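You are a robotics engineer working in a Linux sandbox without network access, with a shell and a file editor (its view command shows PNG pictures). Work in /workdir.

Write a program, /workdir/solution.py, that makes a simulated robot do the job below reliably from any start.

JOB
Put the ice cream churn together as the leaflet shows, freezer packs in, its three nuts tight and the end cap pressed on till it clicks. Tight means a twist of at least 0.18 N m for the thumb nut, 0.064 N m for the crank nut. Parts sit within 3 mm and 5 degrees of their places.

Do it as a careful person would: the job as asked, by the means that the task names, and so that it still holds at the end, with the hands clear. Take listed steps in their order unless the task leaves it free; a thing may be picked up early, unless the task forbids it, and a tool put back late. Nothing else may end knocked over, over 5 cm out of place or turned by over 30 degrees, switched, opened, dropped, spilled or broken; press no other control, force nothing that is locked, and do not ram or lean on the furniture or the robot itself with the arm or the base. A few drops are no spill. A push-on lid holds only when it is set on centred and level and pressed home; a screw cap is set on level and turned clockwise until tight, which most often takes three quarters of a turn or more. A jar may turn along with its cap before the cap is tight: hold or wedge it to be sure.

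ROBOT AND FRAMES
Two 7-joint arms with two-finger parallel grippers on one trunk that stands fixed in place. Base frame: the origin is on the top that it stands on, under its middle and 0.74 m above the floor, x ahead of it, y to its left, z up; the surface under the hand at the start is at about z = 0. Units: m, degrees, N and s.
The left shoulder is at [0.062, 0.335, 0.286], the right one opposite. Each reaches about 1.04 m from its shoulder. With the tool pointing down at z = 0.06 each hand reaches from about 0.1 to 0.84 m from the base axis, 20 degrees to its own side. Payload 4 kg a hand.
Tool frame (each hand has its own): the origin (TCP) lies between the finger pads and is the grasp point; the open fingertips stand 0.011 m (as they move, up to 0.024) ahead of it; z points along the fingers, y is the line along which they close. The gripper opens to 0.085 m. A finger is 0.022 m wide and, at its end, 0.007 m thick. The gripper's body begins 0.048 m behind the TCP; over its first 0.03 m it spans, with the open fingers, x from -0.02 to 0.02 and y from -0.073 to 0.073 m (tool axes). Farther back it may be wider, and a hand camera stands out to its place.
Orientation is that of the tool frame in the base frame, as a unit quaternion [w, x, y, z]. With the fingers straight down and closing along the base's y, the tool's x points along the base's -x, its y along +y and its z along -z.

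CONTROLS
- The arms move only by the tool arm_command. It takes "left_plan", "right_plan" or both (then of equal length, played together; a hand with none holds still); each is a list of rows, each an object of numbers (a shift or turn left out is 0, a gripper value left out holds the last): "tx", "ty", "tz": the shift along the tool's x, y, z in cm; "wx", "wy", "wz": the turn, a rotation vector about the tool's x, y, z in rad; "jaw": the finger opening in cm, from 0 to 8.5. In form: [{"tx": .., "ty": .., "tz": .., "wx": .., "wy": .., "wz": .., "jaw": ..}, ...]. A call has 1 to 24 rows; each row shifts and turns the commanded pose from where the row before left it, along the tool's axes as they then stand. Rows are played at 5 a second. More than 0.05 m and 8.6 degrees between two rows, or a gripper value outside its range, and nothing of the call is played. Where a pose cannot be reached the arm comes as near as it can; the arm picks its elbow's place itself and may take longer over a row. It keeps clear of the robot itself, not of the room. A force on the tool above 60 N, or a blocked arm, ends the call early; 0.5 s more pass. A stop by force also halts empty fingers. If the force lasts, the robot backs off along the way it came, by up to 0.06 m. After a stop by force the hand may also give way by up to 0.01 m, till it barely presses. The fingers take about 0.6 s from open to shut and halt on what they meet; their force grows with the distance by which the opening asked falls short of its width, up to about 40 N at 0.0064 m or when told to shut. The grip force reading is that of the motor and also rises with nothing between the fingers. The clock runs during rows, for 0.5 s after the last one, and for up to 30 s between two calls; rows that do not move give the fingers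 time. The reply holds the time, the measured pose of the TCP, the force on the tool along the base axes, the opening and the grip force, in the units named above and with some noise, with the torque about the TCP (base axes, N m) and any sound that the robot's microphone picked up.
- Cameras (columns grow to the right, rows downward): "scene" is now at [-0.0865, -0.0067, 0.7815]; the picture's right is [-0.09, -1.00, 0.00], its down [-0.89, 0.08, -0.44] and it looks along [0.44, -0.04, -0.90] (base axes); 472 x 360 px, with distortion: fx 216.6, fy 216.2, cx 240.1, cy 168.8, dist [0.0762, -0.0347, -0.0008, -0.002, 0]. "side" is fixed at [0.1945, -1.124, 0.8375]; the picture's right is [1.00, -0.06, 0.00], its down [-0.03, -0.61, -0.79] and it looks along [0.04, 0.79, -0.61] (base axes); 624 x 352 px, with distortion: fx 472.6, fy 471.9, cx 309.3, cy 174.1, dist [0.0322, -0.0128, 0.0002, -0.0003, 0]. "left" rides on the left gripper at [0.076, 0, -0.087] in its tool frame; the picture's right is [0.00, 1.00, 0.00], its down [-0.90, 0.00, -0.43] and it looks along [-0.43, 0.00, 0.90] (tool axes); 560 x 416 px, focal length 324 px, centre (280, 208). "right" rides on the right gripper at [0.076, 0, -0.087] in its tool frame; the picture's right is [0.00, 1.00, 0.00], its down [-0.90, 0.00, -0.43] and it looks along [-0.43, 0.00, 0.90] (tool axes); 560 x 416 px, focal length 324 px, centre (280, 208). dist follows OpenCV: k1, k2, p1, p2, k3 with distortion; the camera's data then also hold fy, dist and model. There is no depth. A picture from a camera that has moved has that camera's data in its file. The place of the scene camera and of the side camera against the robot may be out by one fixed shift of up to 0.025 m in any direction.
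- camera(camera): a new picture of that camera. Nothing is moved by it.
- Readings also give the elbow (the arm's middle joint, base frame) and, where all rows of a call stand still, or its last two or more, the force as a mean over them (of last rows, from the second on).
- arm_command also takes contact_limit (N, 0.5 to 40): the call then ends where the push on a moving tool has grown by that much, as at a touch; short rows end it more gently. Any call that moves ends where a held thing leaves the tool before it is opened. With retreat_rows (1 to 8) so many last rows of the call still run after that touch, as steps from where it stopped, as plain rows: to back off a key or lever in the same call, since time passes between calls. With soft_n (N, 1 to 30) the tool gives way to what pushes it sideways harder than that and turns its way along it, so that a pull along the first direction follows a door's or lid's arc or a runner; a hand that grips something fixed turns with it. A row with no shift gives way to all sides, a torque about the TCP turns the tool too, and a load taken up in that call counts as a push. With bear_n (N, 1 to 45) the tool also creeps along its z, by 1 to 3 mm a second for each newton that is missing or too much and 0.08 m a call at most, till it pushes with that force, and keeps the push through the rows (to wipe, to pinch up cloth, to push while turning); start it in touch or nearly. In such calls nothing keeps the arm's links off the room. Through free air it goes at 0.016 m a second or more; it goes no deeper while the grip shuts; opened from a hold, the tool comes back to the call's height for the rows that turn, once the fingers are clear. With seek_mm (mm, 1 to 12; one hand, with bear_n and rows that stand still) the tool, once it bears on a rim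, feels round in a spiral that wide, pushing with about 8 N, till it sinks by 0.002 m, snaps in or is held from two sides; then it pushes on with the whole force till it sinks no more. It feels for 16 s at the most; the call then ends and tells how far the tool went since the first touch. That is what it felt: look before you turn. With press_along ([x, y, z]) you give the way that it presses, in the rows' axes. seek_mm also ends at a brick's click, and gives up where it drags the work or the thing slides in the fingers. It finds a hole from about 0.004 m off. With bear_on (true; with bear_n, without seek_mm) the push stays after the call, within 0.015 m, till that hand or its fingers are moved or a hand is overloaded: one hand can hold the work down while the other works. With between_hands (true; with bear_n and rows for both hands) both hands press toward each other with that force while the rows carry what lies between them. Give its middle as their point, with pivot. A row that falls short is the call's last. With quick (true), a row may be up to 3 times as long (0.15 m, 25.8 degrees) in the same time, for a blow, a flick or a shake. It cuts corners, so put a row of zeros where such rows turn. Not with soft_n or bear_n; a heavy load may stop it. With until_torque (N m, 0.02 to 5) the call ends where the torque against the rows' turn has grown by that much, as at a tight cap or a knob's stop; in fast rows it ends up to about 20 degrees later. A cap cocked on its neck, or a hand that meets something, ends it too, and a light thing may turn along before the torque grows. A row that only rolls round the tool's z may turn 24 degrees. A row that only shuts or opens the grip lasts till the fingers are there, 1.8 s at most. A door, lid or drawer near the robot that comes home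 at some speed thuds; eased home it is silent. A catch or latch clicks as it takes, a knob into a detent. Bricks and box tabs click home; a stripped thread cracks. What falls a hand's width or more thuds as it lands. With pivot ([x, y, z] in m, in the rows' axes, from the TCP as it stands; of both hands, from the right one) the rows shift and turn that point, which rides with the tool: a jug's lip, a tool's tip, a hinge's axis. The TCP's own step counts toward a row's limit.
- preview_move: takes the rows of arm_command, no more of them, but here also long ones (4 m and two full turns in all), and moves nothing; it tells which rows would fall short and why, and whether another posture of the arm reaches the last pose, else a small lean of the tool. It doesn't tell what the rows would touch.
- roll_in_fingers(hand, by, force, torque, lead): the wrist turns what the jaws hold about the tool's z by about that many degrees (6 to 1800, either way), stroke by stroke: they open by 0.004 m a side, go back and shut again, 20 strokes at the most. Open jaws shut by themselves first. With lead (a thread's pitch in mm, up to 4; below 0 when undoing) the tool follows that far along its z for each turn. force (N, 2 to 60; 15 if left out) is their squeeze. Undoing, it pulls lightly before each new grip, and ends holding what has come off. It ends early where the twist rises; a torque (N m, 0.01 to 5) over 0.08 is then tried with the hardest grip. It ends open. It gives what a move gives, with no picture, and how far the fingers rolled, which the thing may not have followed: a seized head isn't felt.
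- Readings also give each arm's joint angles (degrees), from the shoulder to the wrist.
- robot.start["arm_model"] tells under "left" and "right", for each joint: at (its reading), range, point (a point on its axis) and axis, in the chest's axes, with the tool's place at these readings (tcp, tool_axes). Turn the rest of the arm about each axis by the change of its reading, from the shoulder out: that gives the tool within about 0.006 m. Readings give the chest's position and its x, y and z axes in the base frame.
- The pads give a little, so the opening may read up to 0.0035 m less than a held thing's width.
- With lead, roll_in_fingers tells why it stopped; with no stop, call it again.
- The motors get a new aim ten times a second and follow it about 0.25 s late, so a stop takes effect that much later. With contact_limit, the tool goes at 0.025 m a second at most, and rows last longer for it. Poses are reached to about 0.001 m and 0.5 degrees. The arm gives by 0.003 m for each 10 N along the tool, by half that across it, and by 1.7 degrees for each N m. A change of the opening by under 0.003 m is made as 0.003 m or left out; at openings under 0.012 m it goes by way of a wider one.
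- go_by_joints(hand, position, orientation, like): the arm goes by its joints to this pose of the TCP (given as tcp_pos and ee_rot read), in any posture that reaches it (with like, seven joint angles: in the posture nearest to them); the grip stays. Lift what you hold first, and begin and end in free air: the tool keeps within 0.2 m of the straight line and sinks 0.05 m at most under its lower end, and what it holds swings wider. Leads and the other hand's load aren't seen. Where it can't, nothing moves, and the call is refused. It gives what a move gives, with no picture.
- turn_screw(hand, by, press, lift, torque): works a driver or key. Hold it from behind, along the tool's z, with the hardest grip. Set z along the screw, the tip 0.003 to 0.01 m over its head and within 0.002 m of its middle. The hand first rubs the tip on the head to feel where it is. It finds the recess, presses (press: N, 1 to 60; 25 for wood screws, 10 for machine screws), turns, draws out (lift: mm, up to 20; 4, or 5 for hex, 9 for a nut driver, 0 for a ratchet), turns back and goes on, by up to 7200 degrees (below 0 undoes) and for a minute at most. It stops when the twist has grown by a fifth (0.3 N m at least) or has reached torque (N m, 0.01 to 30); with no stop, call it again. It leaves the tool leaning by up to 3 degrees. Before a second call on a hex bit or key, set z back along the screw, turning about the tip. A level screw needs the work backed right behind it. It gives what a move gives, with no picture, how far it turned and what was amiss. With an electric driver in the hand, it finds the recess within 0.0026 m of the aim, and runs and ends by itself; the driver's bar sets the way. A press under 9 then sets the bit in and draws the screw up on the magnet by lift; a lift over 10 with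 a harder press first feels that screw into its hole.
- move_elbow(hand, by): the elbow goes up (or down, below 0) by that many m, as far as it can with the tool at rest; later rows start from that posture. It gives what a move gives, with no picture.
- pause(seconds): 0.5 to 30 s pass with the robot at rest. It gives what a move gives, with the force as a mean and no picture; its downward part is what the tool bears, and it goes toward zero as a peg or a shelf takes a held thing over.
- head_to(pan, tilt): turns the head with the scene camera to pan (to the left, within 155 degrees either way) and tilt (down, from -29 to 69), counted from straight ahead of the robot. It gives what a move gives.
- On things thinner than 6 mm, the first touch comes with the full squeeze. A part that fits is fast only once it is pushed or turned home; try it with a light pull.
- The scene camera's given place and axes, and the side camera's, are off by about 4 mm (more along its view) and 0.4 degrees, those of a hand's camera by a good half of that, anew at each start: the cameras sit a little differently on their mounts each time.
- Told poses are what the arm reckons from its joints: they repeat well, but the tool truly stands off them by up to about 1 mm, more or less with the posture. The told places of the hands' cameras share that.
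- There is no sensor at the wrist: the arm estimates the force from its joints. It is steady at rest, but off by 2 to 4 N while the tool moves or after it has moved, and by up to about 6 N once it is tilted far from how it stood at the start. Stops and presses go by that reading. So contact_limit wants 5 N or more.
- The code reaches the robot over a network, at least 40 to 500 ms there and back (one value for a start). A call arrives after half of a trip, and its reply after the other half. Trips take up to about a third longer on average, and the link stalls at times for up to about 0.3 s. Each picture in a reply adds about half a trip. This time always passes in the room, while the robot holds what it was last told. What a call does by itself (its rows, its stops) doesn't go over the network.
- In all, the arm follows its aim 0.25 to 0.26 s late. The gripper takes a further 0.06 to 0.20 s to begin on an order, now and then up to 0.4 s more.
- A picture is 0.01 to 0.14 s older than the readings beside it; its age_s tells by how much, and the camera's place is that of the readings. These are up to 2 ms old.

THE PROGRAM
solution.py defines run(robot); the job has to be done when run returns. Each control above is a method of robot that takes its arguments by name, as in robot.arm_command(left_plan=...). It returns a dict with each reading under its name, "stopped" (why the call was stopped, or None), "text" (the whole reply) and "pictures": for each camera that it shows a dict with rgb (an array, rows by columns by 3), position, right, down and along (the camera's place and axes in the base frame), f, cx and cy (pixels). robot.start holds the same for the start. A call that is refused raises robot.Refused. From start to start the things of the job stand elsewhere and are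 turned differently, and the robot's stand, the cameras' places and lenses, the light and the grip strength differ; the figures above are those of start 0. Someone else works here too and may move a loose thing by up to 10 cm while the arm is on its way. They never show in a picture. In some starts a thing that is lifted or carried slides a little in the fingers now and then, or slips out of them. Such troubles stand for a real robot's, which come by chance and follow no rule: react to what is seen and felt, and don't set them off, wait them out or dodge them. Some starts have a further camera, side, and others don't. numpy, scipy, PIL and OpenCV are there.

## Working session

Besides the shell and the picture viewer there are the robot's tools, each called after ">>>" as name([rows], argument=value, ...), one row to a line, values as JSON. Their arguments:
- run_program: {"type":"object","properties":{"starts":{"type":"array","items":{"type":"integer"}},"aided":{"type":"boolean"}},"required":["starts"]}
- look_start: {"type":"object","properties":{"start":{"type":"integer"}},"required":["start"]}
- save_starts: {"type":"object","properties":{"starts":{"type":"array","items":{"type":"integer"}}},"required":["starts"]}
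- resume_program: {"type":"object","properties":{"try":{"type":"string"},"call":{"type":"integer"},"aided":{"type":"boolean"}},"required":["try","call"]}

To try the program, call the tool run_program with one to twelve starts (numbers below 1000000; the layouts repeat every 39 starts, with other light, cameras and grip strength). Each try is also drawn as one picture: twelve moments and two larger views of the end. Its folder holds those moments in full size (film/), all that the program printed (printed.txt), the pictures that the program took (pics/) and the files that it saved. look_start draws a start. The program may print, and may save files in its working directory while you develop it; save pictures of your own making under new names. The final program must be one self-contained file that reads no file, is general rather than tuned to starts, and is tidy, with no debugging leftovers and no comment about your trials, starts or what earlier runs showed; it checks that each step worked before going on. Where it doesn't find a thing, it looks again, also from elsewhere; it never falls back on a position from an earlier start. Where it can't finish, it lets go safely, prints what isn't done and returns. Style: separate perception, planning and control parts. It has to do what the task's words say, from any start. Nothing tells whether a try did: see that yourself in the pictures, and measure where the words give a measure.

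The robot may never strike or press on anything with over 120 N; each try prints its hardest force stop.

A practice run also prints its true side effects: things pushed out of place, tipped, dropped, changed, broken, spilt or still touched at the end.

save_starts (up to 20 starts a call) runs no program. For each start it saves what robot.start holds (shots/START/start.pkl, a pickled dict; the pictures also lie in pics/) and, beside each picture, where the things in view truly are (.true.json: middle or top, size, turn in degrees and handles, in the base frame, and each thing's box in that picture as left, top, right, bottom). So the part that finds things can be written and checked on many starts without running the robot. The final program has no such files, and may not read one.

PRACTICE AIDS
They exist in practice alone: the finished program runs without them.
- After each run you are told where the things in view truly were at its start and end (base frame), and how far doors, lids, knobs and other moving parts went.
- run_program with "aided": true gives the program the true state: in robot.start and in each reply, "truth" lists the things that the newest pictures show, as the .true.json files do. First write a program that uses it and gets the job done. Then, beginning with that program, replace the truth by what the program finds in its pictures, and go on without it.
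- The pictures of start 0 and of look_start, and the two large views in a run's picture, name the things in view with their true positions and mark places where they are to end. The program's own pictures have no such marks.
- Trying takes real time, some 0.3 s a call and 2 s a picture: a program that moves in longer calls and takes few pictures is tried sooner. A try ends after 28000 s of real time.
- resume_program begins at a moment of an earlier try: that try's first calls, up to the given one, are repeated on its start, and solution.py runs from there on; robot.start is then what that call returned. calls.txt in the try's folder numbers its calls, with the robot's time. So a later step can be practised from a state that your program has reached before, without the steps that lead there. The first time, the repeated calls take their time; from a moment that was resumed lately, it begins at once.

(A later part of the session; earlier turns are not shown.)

```bash
cd /workdir; awk '/^== step 13/{f=1} f' runs/027_start117/log.txt | head -30 | cut -c1-260; echo; sed -n 312,326p runs/027_start117/calls.txt | cut -c1-260; echo ----; awk '/^== step 12/{f=1} f' runs/027_start145/log.txt | head -14 | cut -c1-260;  sed -n 294,304p runs/027_start145/calls.txt | cut -c1-260
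```

```text
== step 13 thumb nut call 302 t 762 real 1280 rss 245
  plan right [182.8 319.1 11.1] pitch -45 hold 0 cost 9.47 to [130.0 220.0 0.0] tilt 0 0.9s
  update v57 thumb nut True [0.7 -2.4 2.4][0.2 -1.4 -1.6] tilt 45.7 score 0.747
  update v58 thumb nut True [-0.3 -1.3 -0.4][-3.8 0.4 1.6] tilt 43.9 score 0.743
  plan right [182.5 317.9 10.8] pitch -45 hold 0 cost 7.85 to [130.0 220.0 0.0] tilt 0 0.8s
  close right w 25.2
  grip 316 w 25.2 [1.1 -0.3 0.2][0.1 -0.1 -0.4]
  # 317 arm_ r {} F [2.4 0.0 -1.4]  right hand out of reach, approached as far as the arm can: row 6 (row 6: the arm would meet the other arm; short by 0.019 m and 0.0 degrees)
  # 318 arm_ r {} F [2.3 0.1 -1.5]  right hand out of reach, approached as far as the arm can: row 1 (row 1: the arm would meet the other arm; short by 0.03 m and 0.0 degrees)
  # 319 arm_ r {} F [2.2 -0.1 -1.3]  right hand out of reach, approached as far as the arm can: row 1 (row 1: the arm would meet the other arm; short by 0.03 m and 0.0 degrees)
  # 320 arm_ r {} F [2.2 -0.1 -1.4]  right hand out of reach, approached as far as the arm can: row 1 (row 1: the arm would meet the other arm; short by 0.03 m and 0.0 degrees)
  TROUBLE 320 v58 the right arm finds no way
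  # 321 arm_ r {} F [2.2 -0.1 -1.5]  right hand out of reach, approached as far as the arm can: row 1 (row 1: the arm would meet the other arm; short by 0.03 m and 0.0 degrees)
  # 322 arm_ r {} F [2.2 -0.2 -1.4]  right hand out of reach, approached as far as the arm can: row 1 (row 1: the arm would meet the other arm; short by 0.03 m and 0.0 degrees)
  # 323 arm_ r {} F [2.4 -0.2 -1.7]  right hand out of reach, approached as far as the arm can: row 1 (row 1: the arm would meet the other arm; short by 0.03 m and 0.0 degrees)
  # 324 arm_ r {} F [2.3 -0.1 -1.4]  right hand out of reach, approached as far as the arm can: row 1 (row 1: the arm would meet the other arm; short by 0.03 m and 0.0 degrees)
  TROUBLE 324 v58 the right arm finds no way
  # 325 arm_ r {} F [2.2 -0.2 -1.5]  right hand out of reach, approached as far as the arm can: row 1 (row 1: the arm would meet the other arm; short by 0.03 m and 0.0 degrees)
  # 326 arm_ r {} F [2.2 -0.1 -1.4]  right hand out of reach, approached as far as the arm can: row 1 (row 1: the arm would meet the other arm; short by 0.03 m and 0.0 degrees)
  # 327 arm_ r {} F [2.1 0.0 -1.5]  right hand out of reach, approached as far as the arm can: row 1 (row 1: the arm would meet the other arm; short by 0.03 m and 0.0 degrees)
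  # 328 arm_ r {} F [2.1 -0.2 -1.6]  right hand out of reach, approached as far as the arm can: row 1 (row 1: the arm would meet the other arm; short by 0.03 m and 0.0 degrees)
  TROUBLE 328 v58 the right arm finds no way
  # 329 arm_ r {} F [2.2 -0.2 -1.4]  right hand out of reach, approached as far as the arm can: row 1 (row 1: the arm would meet the other arm; short by 0.03 m and 0.0 degrees)
  # 330 arm_ r {} F [2.2 0.0 -1.5]  right hand out of reach, approached as far as the arm can: row 1 (row 1: the arm would meet the other arm; short by 0.03 m and 0.0 degrees)
  # 331 arm_ r {} F [2.2 -0.1 -1.5]  right hand out of reach, approached as far as the arm can: row 1 (row 1: the arm would meet the other arm; short by 0.03 m and 0.0 degrees)
  # 332 arm_ r {} F [2.1 -0.2 -1.4]  right hand out of reach, approached as far as the arm can: row 1 (row 1: the arm would meet the other arm; short by 0.03 m and 0.0 degrees)
  TROUBLE 332 v58 the right arm finds no way
  # 333 arm_ r {} F [2.0 -0.2 -1.2]  right hand out of reach, approached as far as the arm can: row 1 (row 1: the arm would meet the other arm; short by 0.03 m and 0.0 degrees)
  # 334 arm_ r {} F [2.1 -0.1 -1.4]  right hand out of reach, approached as far as the arm can: row 1 (row 1: the arm would meet the other arm; short by 0.03 m and 0.0 degrees)
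  # 335 arm_ r {} F [2.1 -0.2 -1.3]  right hand out of reach, approached as far as the arm can: row 1 (row 1: the arm would meet the other arm; short by 0.03 m and 0.0 degrees)

312 791.0 s arm_command
313 794.1 s arm_command
314 797.0 s arm_command
315 798.8 s arm_command
316 800.0 s arm_command
317 801.9 s arm_command
318 802.8 s arm_command
319 803.7 s arm_command
320 804.6 s arm_command
321 805.7 s arm_command
322 806.6 s arm_command
323 807.5 s arm_command
324 808.4 s arm_command
325 809.6 s arm_command
326 810.5 s arm_command
----
== step 12 thumb nut call 288 t 683 real 921 rss 210
  plan right [84.5 221.6 7.0] pitch 0 hold 0 cost 5.41 final 0.3s
  update v52 thumb nut True [0.3 1.4 -0.0][-0.0 -0.0 0.0] tilt 1.54e-05 score 0.836
  plan right [84.7 222.9 7.0] pitch 0 hold 0 cost 4.63 final 0.2s
  close right w 25.7
  grip 298 w 25.7 [-0.5 -0.0 -0.7][-0.5 -0.4 -0.3]
  # 299 arm_ r {} F [-0.7 -0.3 -1.7]  right hand out of reach, approached as far as the arm can: row 7 (row 7: the arm would meet the other arm; short by 0.016 m and 0.0 degrees)
  # 300 arm_ r {} F [-0.7 -0.3 -1.7]  right hand out of reach, approached as far as the arm can: row 1 (row 1: the arm would meet the other arm; short by 0.026 m and 0.0 degrees)
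  # 301 arm_ r {} F [-0.7 -0.4 -1.7]  right hand out of reach, approached as far as the arm can: row 1 (row 1: the arm would meet the other arm; short by 0.026 m and 0.0 degrees)
  # 302 arm_ r {} F [-0.7 -0.3 -1.7]  right hand out of reach, approached as far as the arm can: row 1 (row 1: the arm would meet the other arm; short by 0.026 m and 0.0 degrees)
  TROUBLE 302 v52 the right arm finds no way
  # 303 go_b r {} F [-0.1 -0.7 5.1]  heard: thud|stopped (right hand): the held thing left the tool; the commanded pose is now the measured one
  TROUBLE 303 v52 the thumb nut slipped out of the fingers
  swing right [87.9 22.9 1.1 76.7 -0.7 79.1 -116.9] [87.2 2.2 -0.0 83.5 0.0 94.2 -116.8]
294 702.8 s camera
295 705.4 s arm_command
296 708.7 s arm_command
297 710.8 s arm_command
298 712.4 s arm_command
299 714.8 s arm_command
300 716.0 s arm_command
301 717.2 s arm_command
302 718.4 s arm_command
303 721.0 s go_by_joints
304 725.4 s arm_command
```

```bash
cd /workdir; cat src/50_kinematics.py src/55_space.py src/60_grasp.py
```

```text
# ======================================================================================
# Planning: postures of the arms
# ======================================================================================

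def pointing(heading, pitch=0.0):
    """Tool axes with the camera side toward heading; pitch swings the fingers to that side."""
    return turn("z", heading) @ turn("y", -pitch) @ turn("x", 180)


class Kinematics:
    """An arm whose seven joints turn about z, y, z, y, z, y and z of the link before them."""

    AXES = "zyzyzyz"
    MARGIN = np.array([6, 6, 6, 4, 6, 4, 10])

    def __init__(self, model, chest):
        points = np.r_[np.array(model["point"])[1::2], [model["tcp"]]] + chest
        self.shoulder = points[0]
        self.lengths = np.linalg.norm(np.diff(points, axis=0), axis=1)
        self.low, self.high = np.array(model["range"]).T + [self.MARGIN, -self.MARGIN]
        frame, self.signs = np.eye(4), []
        for name, axis, angle in zip(self.AXES, model["axis"], model["at"]):
            self.signs.append(np.sign(frame[:3, "xyz".index(name)] @ axis))
            frame = frame @ turn(name, self.signs[-1] * angle)
        self.flange = inverse(frame) @ make_pose(np.array(model["tool_axes"]).T, 0)

    def forward(self, joints):
        """The elbow, the wrist and the tool's pose."""
        frame, points = shift(*self.shoulder), []
        for index, (name, angle) in enumerate(zip(self.AXES, joints * np.array(self.signs))):
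            frame = frame @ turn(name, angle)
            if name == "y":
                frame = frame @ shift(z=self.lengths[index // 2])
                points.append(frame[:3, 3])
        return points[0], points[1], frame @ self.flange

    def solve(self, tool, near=np.zeros(7)):
        """Joint angles for a pose of the tool, or None if it is out of reach.

        The elbow is up, and the wrist is turned the way that is nearer to a given posture.
        """
        upper, fore, hand = self.lengths
        reach = tool[:3, 3] - hand * tool[:3, 2] - self.shoulder
        distance = np.linalg.norm(reach)
        if not 0.25 < distance < upper + fore - 0.02 or np.hypot(*reach[:2]) < 0.07:
            return None
        bend = np.arccos((distance ** 2 - upper ** 2 - fore ** 2) / (2 * upper * fore))
        lean = np.arccos(reach[2] / distance) - np.arctan2(fore * np.sin(bend),
                                                           upper + fore * np.cos(bend))
        swivel, lean, bend = bearing(reach), np.degrees(lean), np.degrees(bend)
        wrist = inverse(turn("z", swivel) @ turn("y", lean + bend)) @ tool @ self.flange.T
        twist = near[4] * self.signs[4]
        twist += wrap(bearing(wrist[:2, 2]) - twist, 180)
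        wrist = turn("z", -twist) @ wrist
        nod = bearing(wrist[[2, 0], 2])
        roll = bearing((turn("y", -nod) @ wrist)[:2, 0])
        joints = np.array([swivel, lean, 0, bend, twist, nod, roll]) * self.signs
        fits = (joints > self.low).all() and (joints < self.high).all()
        return joints if fits and abs(swivel) < 130 else None

    def strain(self, joints):
        """A cost that grows near the limits of the joints."""
        margin = np.minimum(joints - self.low, self.high - joints)
        return (np.maximum(1 - margin / [20, 20, 20, 12, 20, 20, 50], 0) ** 2).sum()

    def hulls(self, joints, opening):
        """Convex pieces of the whole arm: base, upper arm, forearm and those of the hand."""
        elbow, wrist, tool = self.forward(joints)
        chain = [self.shoulder * [1, 1, 0], self.shoulder, elbow, wrist]
        links = [rod(a, b + 0.04 * unit(b - a), LINK_RADIUS, 22) for a, b in zip(chain, chain[1:])]
        return links + [apply(tool, hull) for hull in hand_hulls(opening)]


# ======================================================================================
# Planning: room for a hand, its load and its arm
# ======================================================================================

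class Solid:
    """A union of convex bodies whose distance from points can be told."""

    FAR = 0.03

    def __init__(self, hulls):
        planes = [np.unique(ConvexHull(hull).equations.round(5), axis=0) for hull in hulls]
        self.starts = np.cumsum([0] + [len(group) for group in planes[:-1]])
        self.planes = np.concatenate(planes).astype(np.float32)
        self.corners = np.concatenate(hulls)
        self.low, self.high = self.corners.min(0) - self.FAR, self.corners.max(0) + self.FAR

    def distance(self, pose, points):
        local = apply(inverse(pose), points).astype(np.float32)
        local = local[((local > self.low) & (local < self.high)).all(1)]
        heights = self.planes[:, :3] @ local.T + self.planes[:, 3:]
        return float(np.maximum.reduceat(heights, self.starts).min(initial=self.FAR))


@lru_cache(maxsize=None)
def hand_solid(millimetres):
    return Solid(hand_hulls(millimetres * MM))


@lru_cache(maxsize=None)
def part_solid(kind):
    return Solid([kind.shape.corners])


def scattered(hull, count=400):
    """Points on the surface of a convex body."""
    faces = hull[ConvexHull(hull).simplices]
    weights = np.random.default_rng(0).dirichlet((1, 1, 1), count)
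    return np.r_[hull, np.einsum("nk,nkj->nj", weights, faces[np.arange(count) % len(faces)])]


class Space:
    """The things round an arm as points, dense near a focus, and the floor under them."""

    def __init__(self, scene, things, fixtures, focus=None):
        self.scene, self.wall = scene, scene.wall
        groups = [*fixtures, *map(scattered, scene.clutter)]
        for thing in things:
            groups.append(apply(thing.pose, thing.kind.shape.coarse))
            if focus is not None:
                fine = apply(thing.pose, thing.kind.shape.fine)
                groups.append(fine[np.linalg.norm(fine - focus, axis=1) < 0.09])
        points = np.concatenate(groups)
        self.points = points[points[:, 2] > (BOARD + 1) * MM]
        self.tall = self.points[self.points[:, 2] > 0.2]
        if focus is not None:
            self.points = self.points[np.linalg.norm(self.points - focus, axis=1) < 0.5]

    def floor_room(self, solid, pose):
        corners = apply(pose, solid.corners)
        corners = corners[corners[:, 2] < corners[:, 2].min() + BOARD * MM]
        around = 3 * MM * np.array([(1, 0, 0), (-1, 0, 0), (0, 1, 0), (0, -1, 0)])
        return (corners[:, 2] - self.scene.floor(corners + around[:, None])).min()

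    def wall_room(self, solid, pose):
        return self.wall - (solid.corners @ pose[0, :3]).max() - pose[0, 3]

    def hand_room(self, tool, opening):
        hand = hand_solid(round(opening / MM))
        return min(hand.distance(tool, self.points), self.wall_room(hand, tool))

    def arm_room(self, kinematics, joints):
        """Distance of the upper arm's outer part and of the forearm from the tall things."""
        elbow, wrist, _ = kinematics.forward(joints)
        rooms = []
        for a, b in ((0.6 * kinematics.shoulder + 0.4 * elbow, elbow), (elbow, wrist)):
            along = np.clip((self.tall - a) @ (b - a) / ((b - a) @ (b - a)), 0, 1)
            rooms.append(np.linalg.norm(self.tall - a - along[:, None] * (b - a), axis=1).min())
        return min(*rooms, self.wall - max(wrist[0], elbow[0])) - LINK_RADIUS

    def room(self, kinematics, joints, opening, load):
        """The least room of the hand, the arm and a load (kind, pose in the tool frame)."""
        tool = kinematics.forward(joints)[2]
        bodies = [(hand_solid(round(opening / MM)), tool)]
        if load:
            bodies.append((part_solid(load[0]), tool @ load[1]))
        rooms = [min(solid.distance(pose, self.points), self.floor_room(solid, pose),
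                     self.wall_room(solid, pose)) for solid, pose in bodies]
        return min(*rooms, 4 * self.arm_room(kinematics, joints))

    def passable(self, kinematics, path, opening, load, room):
        """Whether a path keeps some room; with none asked for, it may lead out of a tight spot."""
        need = room or -np.inf
        for joints in path:
            here = self.room(kinematics, joints, opening, load)
            if here < need:
                return False
            need = room or min(max(need, here - 1.5 * MM), 2 * MM)
        return True


def joint_path(start, end):
    turns = abs(end - start)
    return np.linspace(start, end, int(turns[:6].max() / 3 + turns[6] / 12) + 2)


def hops(kinematics, start, end):
    """A move of the joints, cut up so that the tool keeps near a straight line in each piece."""
    path = np.array([kinematics.forward(joints)[2][:3, 3] for joints in np.linspace(start, end, 9)])
    line = np.linspace(path[0], path[-1], 9)
    if np.linalg.norm(path - line, axis=1).max() < 0.13 and \
            path[:, 2].min() > line[:, 2].min() - 0.035:
        return [end]
    middle = (start + end) / 2
    return hops(kinematics, start, middle) + hops(kinematics, middle, end)


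class Router:
    """Finds ways for an arm: straight up, across by the joints and straight down again."""

    TOP = 0.5

    def __init__(self, space, kinematics, opening, load):
        self.space, self.kinematics, self.opening, self.load = space, kinematics, opening, load

    def is_free(self, a, b, room):
        return self.space.passable(self.kinematics, joint_path(a, b), self.opening, self.load, room)

    def rises(self, joints, least=0.0):
        """Postures on the hand's way straight up, as (height, joints), from a least rise on."""
        tool = self.kinematics.forward(joints)[2]
        room = min(self.space.hand_room(tool, self.opening), 0.003) - 0.002
        found = [(tool[2, 3], joints)]
        for rise in np.arange(0.03, self.TOP - tool[2, 3], 0.03):
            above = self.kinematics.solve(raised(tool, rise), found[-1][1])
            if above is None or abs(above - found[-1][1]).max() > 60 or self.space.hand_room(
                    raised(tool, rise), self.opening) < room:
                break
            found.append((tool[2, 3] + rise, above))
        return found[min(round(least / 0.03), len(found) - 1):]

    def across(self, starts, ends, room):
        """The lowest free move between two columns of postures, or None."""
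        tried = set()
        for height in sorted(height for height, _ in starts + ends):
            pair = tuple(max(sum(z <= height for z, _ in column) - 1, 0)
                         for column in (starts, ends))
            stops = [starts[pair[0]][1], ends[pair[1]][1]]
            if pair not in tried and self.is_free(*stops, room):
                return stops
            tried.add(pair)
        return None

    def climb(self, column, room):
        """A free move from a column of postures to one high above the table, or None."""
        foot = self.kinematics.shoulder * [1, 1, 0]
        angle = bearing(self.kinematics.forward(column[0][1])[2][:3, 3] - foot)
        for (_, low), aside, reach in itertools.product(column, (0, 30, -30), (0.33, 0.45)):
            place = foot + reach * heading_vector(angle + aside) + 0.42 * UP
            high = self.kinematics.solve(shift(*place) @ pointing(angle + aside))
            if high is not None and self.is_free(low, high := np.r_[high[:6], low[6]], room):
                return [low, high]
        return None

    def route(self, joints, target, least=0.0):
        """The posture to rise to and those to swing through toward a target, or None.

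        A small load that only goes a short way needs less room, and so stays nearer the table.
        """
        end = self.kinematics.solve(target)
        if end is None or self.space.hand_room(target, self.opening) < 0:
            return None
        starts, ends = self.rises(joints, least), self.rises(end, least)
        nimble = self.load is not None and self.load[0].shape.radius < 0.03 and gap(
            self.kinematics.forward(joints)[2], target) < 0.25
        for room in (0.02, 0.008, 0.002, 0)[int(nimble):]:
            stops = self.across(starts, ends, room)
            if not stops and (out := self.climb(starts, room)) and (back := self.climb(ends, room)):
                stops = out + back[::-1] if self.is_free(out[1], back[1], room) else None
            if stops:
                return stops[0], [hop for a, b in zip(stops, stops[1:])
                                  for hop in hops(self.kinematics, a, b)]
        return None


# ======================================================================================
# Planning: where to grip a part and how to bring it to its place
# ======================================================================================

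PITCHES = tuple(side * pitch for pitch in (0, 10, 20, 30, 38, 45, 52, 60, 75, 90, 105, 120, 128,
                                           135, 142, 150, 165, 180) for side in (1, -1))[1:-1]
STANDOFF = 0.07


@lru_cache(maxsize=None)
def grasp_pose(hold, azimuth, pitch):
    """The tool in a part's frame, set so that the pads' lowest corner is at the hold's depth.

    With a pitch beyond 90 degrees the hand comes from the part's lower end.
    """
    side, point = 1 if pitch >= 0 else -1, np.array(hold.point) * MM
    if abs(pitch) > 90:
        over = nudge(np.r_[0, 0, 0, np.pi * heading_vector(azimuth)])
        return shift(*point) @ over @ shift(*-point) @ grasp_pose(hold, azimuth, pitch - 180 * side)
    corner = shift(-side * 11 * MM, 0, fingertip(hold.width * MM))
    aside = -side * (11 - abs(pitch) * 19 / 90) * heading_vector(azimuth + 90)
    point = point + (aside - hold.depth * UP) * MM
    return shift(*point) @ pointing(azimuth + 90, pitch) @ inverse(corner)


def squared(thing):
    """A thing's pose, with the y of a round one made level."""
    if thing.kind.turns or tilt_of(thing.pose) < 1:
        return thing.pose
    return thing.pose @ turn("z", bearing(thing.pose[2, :2]))


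def crowding(room):
    return (max(0.012 - room, 0) / 0.004) ** 2


def cheapest(options):
    return min(filter(None, options), key=lambda option: option.cost, default=None)


@dataclass
class Pick:
    """A way for an arm to grip a part that lies at a pose."""

    arm: object
    hold: Hold
    pitch: float
    part: np.ndarray
    tool: np.ndarray
    opening: float = 0.0
    cost: float = 0.0

    @property
    def in_hand(self):
        return inverse(self.tool) @ self.part

    @property
    def final(self):
        return self.hold.slant is not None and abs(self.pitch) <= self.hold.slant

    @property
    def bite(self):
        """How far the pads reach past the point of the hold: downward, and along the fingers."""
        corners = np.array([(x * 11 * MM, 0, fingertip(self.hold.width * MM)) for x in (1, -1)])
        beyond = apply(self.tool, corners) - apply(self.part, np.array(self.hold.point) * MM)
        return np.array([-beyond[:, 2].min(), beyond[0] @ self.tool[:3, 2]])

    @property
    def standoff(self):
        return self.tool @ shift(z=-STANDOFF)


@dataclass
class Goals:
< truncated lines 334-433 >
...least=0.0):
        """A way for an arm from where it is now, with a least rise at both ends."""
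        space = self.space(arm, posture=self.other(arm).joints)
        router = Router(space, arm.kinematics, arm.opening, arm.burden)
        return router.route(arm.joints, target, least)

    def headroom(self, arm, height):
        """How far an arm can go straight up toward a height over where it is."""
        router = Router(self.space(arm), arm.kinematics, arm.opening, None)
        column = router.rises(arm.joints)
        return min(column[-1][0] - column[0][0], height)

    def reach_cost(self, arm, space, poses):
        """The cost of an arm's postures along straight moves through poses, or None."""
        postures = [arm.kinematics.solve(pose) for pose in poses]
        if any(joints is None for joints in postures) or np.ptp(postures, axis=0).max() > 60:
            return None
        room = min(space.arm_room(arm.kinematics, joints) for joints in postures)
        if room < 0.008:
            return None
        travel = abs(postures[0] - arm.joints) @ [2, 1, 0, 1, 1, 1, 0.5] / 500
        failures = sum(who is arm and gap(tool, poses[0]) < 0.015
                       and np.trace(tool[:3, :3].T @ poses[0][:3, :3]) > 2.92
                       for who, tool in self.failures)
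        strain = max(map(arm.kinematics.strain, postures))
        return 2 * strain + crowding(room / 3) + travel + 7 * failures if failures < 3 else None

    def picks(self, thing, arms, final):
        """The ways to grip a thing, cheapest first; with final, only those fit for assembly."""
        part, picks = squared(thing), []
        own = apply(part, thing.kind.shape.fine)
        for arm in arms:
            space = self.space(arm, apply(part, np.array(thing.kind.holds[0].point) * MM), [thing])
            for hold in thing.kind.holds:
                lever = part[:2, :3] @ (np.array(hold.point) * MM - thing.kind.shape.centre)
                sag = (thing.kind is PACK) * np.linalg.norm(lever) / 0.008
                is_round = not (thing.kind.turns or any(hold.point[:2]))
                for azimuth, pitch in itertools.product(hold.azimuths, PITCHES):
                    spin = (azimuth - 90) * is_round
                    spun = part @ turn("z", spin)
                    tool = spun @ grasp_pose(hold, azimuth - spin, pitch)
                    pick = Pick(arm, hold, pitch, spun, tool)
                    if (pick.final or not final) and self._make_room(pick, space, own):
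                        pick.cost += sag
                        picks.append(pick)
        return sorted(picks, key=lambda pick: pick.cost)

    def _make_room(self, pick, space, own):
        """Raise a pick clear of the floor and choose its opening; False if it cannot be made."""
        hold, slope = pick.hold, 180 - tilt_of(pick.tool)
        if slope > 62 or abs(pick.tool[2, 1]) > 0.45:
            return False
        cost = self.reach_cost(pick.arm, space, [pick.tool, pick.standoff, raised(pick.tool, 0.06)])
        if cost is None:
            return False
        shut, wide = (hand_solid(round(hold.width + extra)) for extra in (0, 14))
        lift = max(1.2 * MM - min(space.floor_room(hand, pick.tool) for hand in (shut, wide)), 0)
        pick.tool = raised(pick.tool, lift)
        if (pick.bite < [2 * MM, 0.5 * MM]).any():
            return False
        way = [pick.tool @ shift(z=-back) for back in (0, 0.02, 0.045, STANDOFF)]
        options = []
        for extra in (14, 8):
            opening = (hold.width + extra) * MM
            room = min(space.hand_room(pose, opening) for pose in [*way, raised(pick.tool, 0.04)])
            options.append((crowding(room) + (extra < 10), room, opening))
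            if room > 0.008:
                break
        crowd, room, pick.opening = min(options)
        lean = min(abs(pick.pitch), 90) / 12 + (slope / 40) ** 2
        pick.cost = cost + crowd + min(lift / (2.5 * MM), 3) + lean
        return room > 1.5 * MM and hand_solid(round(hold.width + 8)).distance(pick.tool, own) > 0

    def best_goal(self, arm, space, in_hand, width, goals):
        """The cheapest of the goals for a held part, as (cost, pose), or None."""
        options = []
        for index, goal in enumerate(goals.poses):
            tool = goal @ inverse(in_hand)
            if tilt_of(tool) > 115:
                cost = self.reach_cost(arm, space, [tool, raised(tool, goals.rise)])
                if cost is not None:
                    roll = abs(arm.kinematics.solve(tool)[6]) + max(goals.rolls)
                    options.append((cost + max(roll - 160, 0) / 10, index, tool))
        best, opening = None, width + 7 * MM
        for cost, index, tool in sorted(options):
            if best and cost > best[0]:
                break
            fall = max(0.5 * MM - space.floor_room(hand_solid(round(width / MM)), tool), 0)
            if fall > goals.fall:
                continue
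            tool = raised(tool, fall)
            low = min(space.hand_room(tool @ turn("z", roll), opening) for roll in goals.rolls)
            high = min(space.hand_room(raised(tool, up), opening) for up in (0.008, 0.025, 0.05))
            cost += crowding(high) / 2 + fall / MM
            if min(low, high) > 1.2 * MM and (not best or cost < best[0]):
                best = cost, raised(goals.poses[index], fall)
        return best

    def _best_transfer(self, thing, picks, goals):
        focus = apply(goals.poses[0], np.array(thing.kind.holds[0].point) * MM)
        spaces = {arm: self.space(arm, focus, [thing]) for arm in self.arms}
        best = None
        for pick in picks:
            if best and pick.cost > best.cost - 1:
                break
            found = self.best_goal(pick.arm, spaces[pick.arm], pick.in_hand, pick.hold.width * MM,
                                   goals)
            if found and (not best or pick.cost + found[0] < best.cost):
                best = Transfer(thing, pick, goals, found[1], pick.cost + found[0])
        return best

    def finishers(self, seat):
        """The arms that could fit a part into its seat."""
        hold = seat.kind.holds[0]
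        focus = apply(seat.pose, np.array(hold.point) * MM)
        grasps = [inverse(grasp_pose(hold, hold.azimuths[0], pitch))
                  for pitch in PITCHES if abs(pitch) <= hold.slant]
        spaces = {arm: self.space(arm, focus) for arm in seat.arms or self.arms}
        return tuple(arm for arm, space in spaces.items() if any(
            self.best_goal(arm, space, grasp, hold.width * MM, seat.goals) for grasp in grasps))

    def direct(self, thing, seat):
        """The best transfer of a thing straight to its seat, or None."""
        return self._best_transfer(thing, self.picks(thing, seat.arms, True), seat.goals)

    def free_spots(self, thing, givers, takers):
        """Level places with room for a thing, in easy reach of a giving and of a taking arm."""
        scene, radius = self.scene, thing.kind.shape.radius
        points = self.space(self.arms[0], without=[thing]).points
        tree = cKDTree(points[points[:, 2] < 0.2, :2])
        spots = []
        for x, y in itertools.product(np.arange(0.13, 0.56, 0.02), np.arange(-0.7, 0.71, 0.02)):
            spot = np.array([x, y, 0])
            room = tree.query(spot[:2])[0] - radius
            if room > 0.025 and scene.on_table(spot, radius + 0.05) and scene.is_level(
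                    spot, radius + 0.015):
                strain = sum(min(max(abs(np.hypot(*(spot - arm.kinematics.shoulder)[:2]) - 0.46)
                                     - 0.16, 0) for arm in arms) for arms in (givers, takers))
                cost = 40 * max(0.09 - room, 0) + 2 * np.linalg.norm(spot - thing.middle)
                cost += not scene.on_table(spot, 0.14)
                spots.append((cost + 30 * strain, spot + scene.floor(spot) * UP))
        kept = []
        for _, spot in sorted(spots, key=lambda spot: spot[0]):
            if all(np.linalg.norm(spot - other) > 0.06 for other in kept):
                kept.append(spot)
        return kept[:14]

    @staticmethod
    def goals_at(kind, spot, rest, yaws=range(0, 360, 20), fall=6 * MM):
        """The poses of a part that rests on a spot; a symmetric one may lie either side up."""
        rests = [rest] + [rest @ turn("z", 180)] * bool(kind.turns != 1 and tilt_of(rest) > 1)
        poses = [centred(kind.shape, turn("z", yaw) @ rest, spot) for rest in rests for yaw in yaws]
        return Goals([set_on(kind.shape, pose, spot[2]) for pose in poses], fall=fall)

    def _afterwards(self, transfer, plan, seat):
        """What a plan gives for a thing once it has been transferred."""
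        thing = transfer.thing
        before, thing.pose = thing.pose, self.scene.settle(thing.kind.shape, transfer.goal)
        onward = plan(thing, seat)
        thing.pose = before
        return onward

    def stand_up(self, thing, seat):
        """A transfer to a spot on the table from which a thing can go to its seat, or None."""
        picks = [pick for pick in self.picks(thing, self.arms, False) if abs(pick.pitch) < 65]
        if not picks or thing.kind is SHAFT:
            return None
        options = []
        for spot in self.free_spots(thing, {pick.arm for pick in picks}, seat.arms):
            transfer = self._best_transfer(thing, picks, self.goals_at(thing.kind, spot, np.eye(4)))
            if transfer and (onward := self._afterwards(transfer, self.direct, seat)):
                transfer.cost += onward.cost
                options.append(transfer)
                if len(options) > 2 or transfer.cost < picks[0].cost + 7:
                    break
        return cheapest(options)

    def lay_down(self, thing, seat):
        """A transfer that lays a thing where it can be taken up better, or None."""
        picks = self.picks(thing, self.arms, False)
        if not picks:
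            return None
        rest, axis = ON_END, thing.pose[:3, 2]
        if abs(axis[2]) < 0.98:
            rest = swing(axis, unit(axis * [1, 1, 0])) @ make_pose(squared(thing)[:3, :3], 0)
        plan = self.direct if thing.kind is SHAFT else self.stand_up
        for spot in self.free_spots(thing, {pick.arm for pick in picks}, self.arms)[:5]:
            options = [self._best_transfer(thing, picks, self.goals_at(
                thing.kind, spot, rest, (yaw, yaw + 20, yaw + 40))) for yaw in range(0, 360, 60)]
            for transfer in sorted(filter(None, options), key=lambda option: option.cost):
                if self._afterwards(transfer, plan, seat):
                    return transfer
        return None

    def _choose(self, things, seat):
        direct = cheapest(self.direct(thing, seat) for thing in things)
        if direct and direct.cost < self.GOOD:
            return direct
        return (cheapest([direct, *(self.stand_up(thing, seat) for thing in things)])
                or cheapest(self.lay_down(thing, seat) for thing in things))

    def _has_routes(self, transfer):
        """Whether the arm can get to all ends of a transfer; one that is shut in is avoided."""
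        pick, arm = transfer.pick, transfer.pick.arm
        empty = Router(self.space(arm), arm.kinematics, pick.opening, None)
        laden = Router(self.space(arm, without=[transfer.thing]), arm.kinematics,
                       pick.hold.width * MM, (transfer.thing.kind, pick.in_hand))
        goal = transfer.goal @ inverse(pick.in_hand)
        for router, tool, start in ((empty, pick.tool, pick.standoff),
                                    (laden, pick.tool, pick.tool),
                                    (laden, goal, raised(goal, transfer.goals.rise))):
            joints = arm.kinematics.solve(start)
            if joints is None or not router.climb(router.rises(joints), 0.002):
                self.avoid(arm, tool)
                return False
        return True

    def transfer(self, things, seat):
        """The next move for one of some things: to the seat or else to a better spot; or None."""
        for _ in range(8):
            transfer = self._choose(things, seat)
            if transfer is None or self._has_routes(transfer):
                return transfer
        return None

    def spot_for_load(self, arm):
        """A pose on the table in which an arm can leave what it holds, or None."""
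        load = arm.load
        thing = Thing(load.thing.kind, arm.part)
        rests = [np.eye(4)] * (thing.kind is not SHAFT) + [ON_SIDE, ON_END, ON_SIDE.T, ON_END.T]
        spots = self.free_spots(thing, [arm], [arm])[:6]
        for fall, rest, spot in itertools.product((2 * MM, 7 * MM, 20 * MM), rests, spots):
            goals = self.goals_at(thing.kind, spot, rest, fall=fall)
            if found := self.best_goal(arm, self.space(arm, spot), load.in_hand,
                                       load.hold.width * MM, goals):
                return found[1]
        return None

    def steadying(self, turner, crank):
        """How the other arm can hold the grip of a crank at a pose while one arm turns its nut."""
        holder, hold = self.other(turner), GRIP.holds[0]
        heading = bearing(crank[:3, 3] - turner.kinematics.shoulder)
        turning = shift(*crank[:3, 3] + 0.035 * UP) @ pointing(heading)
        strain = self.reach_cost(turner, self.space(turner), [turning, raised(turning, 0.08)])
        if strain is None:
            return None
        posture = turner.kinematics.solve(turning)
        hand = thinned(np.concatenate([scattered(hull, 60) for hull in hand_hulls(0.04)]), 0.015)
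        swept = np.concatenate([apply(turning @ turn("z", roll), hand)
                                for roll in range(0, 360, 12)])
        grip = crank @ metres(CRANK_PIN @ shift(z=8))
        space = self.space(holder, grip[:3, 3], self.scene.all_of(CRANK, GRIP), posture,
                           [thinned(np.r_[swept, swept + 0.03 * UP], 0.008)])
        picks = []
        for offset, slope, side in itertools.product(range(-45, 46, 15), (55, 65, 75, 85), (1, -1)):
            tool = grip @ grasp_pose(hold, offset + 90 * side, slope * side)
            pick = Pick(holder, hold, slope * side, grip, tool, (hold.width + 14) * MM)
            way = [tool, pick.standoff, raised(pick.standoff, 0.06)]
            cost = self.reach_cost(holder, space, way)
            room = cost is not None and min(space.hand_room(pose, pick.opening) for pose in way[:2])
            if room > 0.008:
                pick.cost = strain + cost + crowding(room / 2) + (offset / 30) ** 2
                picks.append(pick)
        return cheapest(picks)

    def crank_costs(self, hub, yaws):
        """For turns of a crank about its hub, the cost of holding it while its nut is tightened."""
        holds = [cheapest(self.steadying(arm, hub @ turn("z", yaw)) for arm in self.arms)
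                 for yaw in yaws]
        return {yaw: hold.cost if hold else np.inf for yaw, hold in zip(yaws, holds)}
```

```bash
cd /workdir; sed -n 74,180p src/60_grasp.py; cat dev/p1.py; cat dev/t8.py
```

```text
@dataclass
class Goals:
    """Poses to which a part may be brought from rise above; final if they are in the churn.

    The hand has to be free to roll by each of the rolls there. Where the fingers would meet the
    table first, the part may be let fall by up to fall.
    """

    poses: list
    rise: float = 0.05
    final: bool = False
    rolls: tuple = (0,)
    fall: float = 0.0


@dataclass
class Transfer:
    """A pick of a thing and the pose, one of some goals, to which it brings the thing."""

    thing: Thing
    pick: Pick
    goals: Goals
    goal: np.ndarray
    cost: float


@dataclass
class Seat:
    """The place of a part on the one that carries it; heights are in mm above that place.

    The part meets the first thing at entry, is clear of the churn at clear and is let go at drop.
    yaws are the turns about z that fit, aside is how far the hand stands back to see the seat
    and twist is the torque to which a nut is tightened.
    """

    kind: Kind
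    carrier: Kind
    offset: np.ndarray
    entry: float
    clear: float
    yaws: tuple = tuple(range(0, 360, 15))
    drop: float = 0.0
    aside: float = 0.0
    twist: float = 0.0
    parent: Thing = None
    arms: tuple = ()

    @property
    def pose(self):
        return self.parent.pose @ metres(self.offset)

    @property
    def fastened(self):
        return bool(self.twist) or self.kind is CAP

    @property
    def goals(self):
        return Goals([self.pose @ shift(z=self.drop * MM) @ turn("z", yaw) for yaw in self.yaws],
                     (self.clear - self.drop) * MM, True,
                     (0, 45, -45, 90, -90) if self.twist else (0,))

    def nearest(self, pose):
        """The place of release that takes the least turn from a pose of the part."""
        goals = self.goals.poses
        if self.kind.turns:
            return max(goals, key=lambda goal: goal[:3, 0] @ pose[:3, 0])
        upright = swing(pose[:3, 2], goals[0][:3, 2]) @ pose
        return make_pose(upright[:3, :3], goals[0][:3, 3])

    def place(self, pose):
        """Where a part comes to rest that is let go in about a pose."""
        return self.nearest(pose) @ shift(z=-self.drop * MM)

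    def height(self, pose):
        return pose[2, 3] - self.pose[2, 3]


class Planner:
    """Chooses arms, grasps and routes in a scene."""

    GOOD = 12

    def __init__(self, scene, arms):
        self.scene, self.arms, self.failures = scene, arms, []

    def other(self, arm):
        return self.arms[arm is self.arms[0]]

    def avoid(self, arm, tool):
        """Make a pose that did not work dearer for an arm."""
        self.failures.append((arm, tool))

    def space(self, arm, focus=None, without=(), posture=None, extra=()):
        """What surrounds an arm, with the other one parked or in a given posture."""
        other = self.other(arm)
        hulls = other.hulls(other.parking_joints if posture is None else posture)
        fixtures = [*MAST, scattered(MAST[1]), arm.hulls()[0], *hulls[:3], *extra,
                    *(scattered(hull, 40) for hull in hulls[3:])]
        things = [thing for thing in self.scene.things if thing not in without]
        return Space(self.scene, things, fixtures, focus)

    def route(self, arm, target, least=0.0):
        """A way for an arm from where it is now, with a least rise at both ends."""
        space = self.space(arm, posture=self.other(arm).joints)
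        router = Router(space, arm.kinematics, arm.opening, arm.burden)
        return router.route(arm.joints, target, least)
# offline planning check on surveyed starts
from f1 import *
import types
def note(*a): pass
K={k.name:k for k in SEARCH_ORDER}
def mk(s):
    d=pickle.load(open(f'/workdir/shots/{s}/start.pkl','rb'))
    job=Job(types.SimpleNamespace(start=d)); vs=load(s); job.scene.outline_table(vs)
    job.scene.things+=[Thing(K[n],p) for n,p in pickle.load(open(f'/workdir/tmp/found{s}.pkl','rb'))]
    job.churn=job.scene.all_of(TUB); return job
def teleport(arm,tool,w=None):
    q=arm.kinematics.solve(tool); r=dict(arm.readings); x,y,z,ww=Rotation.from_matrix(tool[:3,:3]).as_quat()
    r[arm.side+'_ee_rot']=[ww,x,y,z]; r[arm.side+'_tcp_pos']=tool[:3,3]; r[arm.side+'_joint angles']=q
    if w is not None: r[arm.side+'_width']=w
    arm.readings=r
def simulate(job,s,verbose,only=None):
    for a in job.arms: teleport(a,a.parking)
    for seat in SEATS:
        if not job.loose(seat.kind): print(s,'missing',seat.kind.name); return
        t0=time.time()
        try: seat=job.prepared(seat)
        except Trouble as e: print(s,e); seat=replace(seat,parent=job.built(seat.carrier),arms=tuple(job.arms))
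        things=job.loose(seat.kind); thing=things[0]; tp=time.time()-t0
        if seat.kind in(CRANK,CRANK_NUT) and verbose: print(s,seat.kind.name,seat.yaws[:4],[a.side for a in seat.arms],f'{tp:.1f}s')
        for k in range(4):
            t0=time.time(); tr=job.planner.transfer(things,seat); t1=time.time()
            if tr is None: print(s,seat.kind.name,'NO PLAN',thing.middle.round(3),round(tilt_of(thing.pose)),f'{t1-t0:.1f}s'); break
            thing=tr.thing; things=[thing]; final=tr.goals.final
            p=tr.pick; arm=p.arm; teleport(job.other(arm),job.other(arm).parking); teleport(arm,arm.pose,max(p.opening,0.05))
            r1=job.planner.route(arm,p.standoff); teleport(arm,p.tool,p.hold.width*MM); arm.load=Load(thing,p.hold,p.in_hand); job.scene.things.remove(thing)
            tool=tr.goal@inverse(p.in_hand); r2=job.planner.route(arm,raised(tool,seat.goals.rise if final else 0.04))
            if verbose or not final or tr.cost>9 or not r1 or not r2 or len(r1[1])+len(r2[1])>3 or t1-t0>8:
                print(s,seat.kind.name,thing.middle.round(2),f'tilt {tilt_of(thing.pose):.0f}',arm.side,'pitch',p.pitch,f'slope {180-tilt_of(p.tool):.0f} open {p.opening/MM-p.hold.width:.0f} cost {p.cost:.1f} {tr.cost:.1f}','final' if final else tr.goal[:3,3].round(2),[r and f'{r[0][2,3]:.2f}/{len(r[1])}' for r in(r1,r2)],f'{t1-t0:.1f}s {time.time()-t1:.1f}s')
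            if final and seat.kind is CRANK_NUT:
                teleport(arm,tool); h=job.planner.steadying(arm,seat.parent.pose)
                r=h and job.planner.route(h.arm,h.standoff)
                print(s,'holder',h and (h.arm.side,h.pitch,round(h.cost,1)),r and f'{r[0][2,3]:.2f}/{len(r[1])}')
            arm.load=None; job.scene.things.append(thing); thing.pose=tr.goal; teleport(arm,raised(tool,0.05))
            if final: break
        thing.pose=raised(seat.nearest(thing.pose),-seat.drop*MM); job.churn.append(thing)
def state(run,name):
    st=pickle.load(open(f'/workdir/runs/{run}/state{name}.pkl','rb'))
    job=Job(types.SimpleNamespace(start=st['start']))
    job.scene.things+=[Thing(K[n],p,s) for n,p,s in st['things']]; job.churn=[job.scene.things[i] for i in st['churn']]
    job.scene.clutter,job.scene.table=st['clutter'],st['table']
    for a,d in zip(job.arms,st['arms']): a.camera.__dict__.update(d['cam']); a.readings=d['readings']
    return job
if __name__=='__main__':
    for s in [int(a) for a in sys.argv[1:] if a!='-v']:
        t0=time.time(); simulate(mk(s),s,'-v' in sys.argv); print(s,f'{time.time()-t0:.0f}s')
# why no pick: t8.py case
import sys; names=sys.argv[1:]; sys.argv=sys.argv[:1]
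from mock import *
from collections import Counter
def why(job,t,verbose=True):
  pl=job.planner; part=squared(t); own=apply(part,t.kind.shape.fine); C=Counter()
  for arm in job.arms:
    space=pl.space(arm,t.middle,[t])
    for hi,hold in enumerate(t.kind.holds):
      for az,pitch in itertools.product(hold.azimuths,PITCHES):
        tool=part@grasp_pose(hold,az,pitch); slope=180-tilt_of(tool)
        if slope>62 or abs(tool[2,1])>.45: continue
        qs=[arm.kinematics.solve(p) for p in(tool,tool@shift(z=-STANDOFF),raised(tool,.06))]
        if any(q is None for q in qs): C[arm.side,'ik']+=1; continue
        ar=min(space.arm_room(arm.kinematics,q) for q in qs)
        pk=Pick(arm,hold,pitch,part,tool); ok=pl._make_room(pk,space,own)
        C[arm.side,'ok' if ok else 'no']+=1
        if verbose and C[arm.side,'ok']+C[arm.side,'no']<14: print(' ',arm.side,hi,az,pitch,f'slope {slope:.0f} ptp {np.ptp(qs,axis=0).max():.0f} arm {ar*1000:.0f} bite {pk.bite*1000:.1f}','hand',[round(space.hand_room(pk.tool@shift(z=-b),(hold.width+8)*MM)*1000) for b in(0,.02,.045,.07)],'own',round(hand_solid(round(hold.width+8)).distance(pk.tool,own)*1000),ok)
  print(C)
if __name__=='__main__':
  for nm in names:
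    job=case(nm); seat=SEATS[job.step]; t=max(job.loose(seat.kind),key=lambda t:tilt_of(t.pose)); print('==',nm,t.kind.name,f3(t.middle),tilt_of(t.pose)); why(job,t)
```

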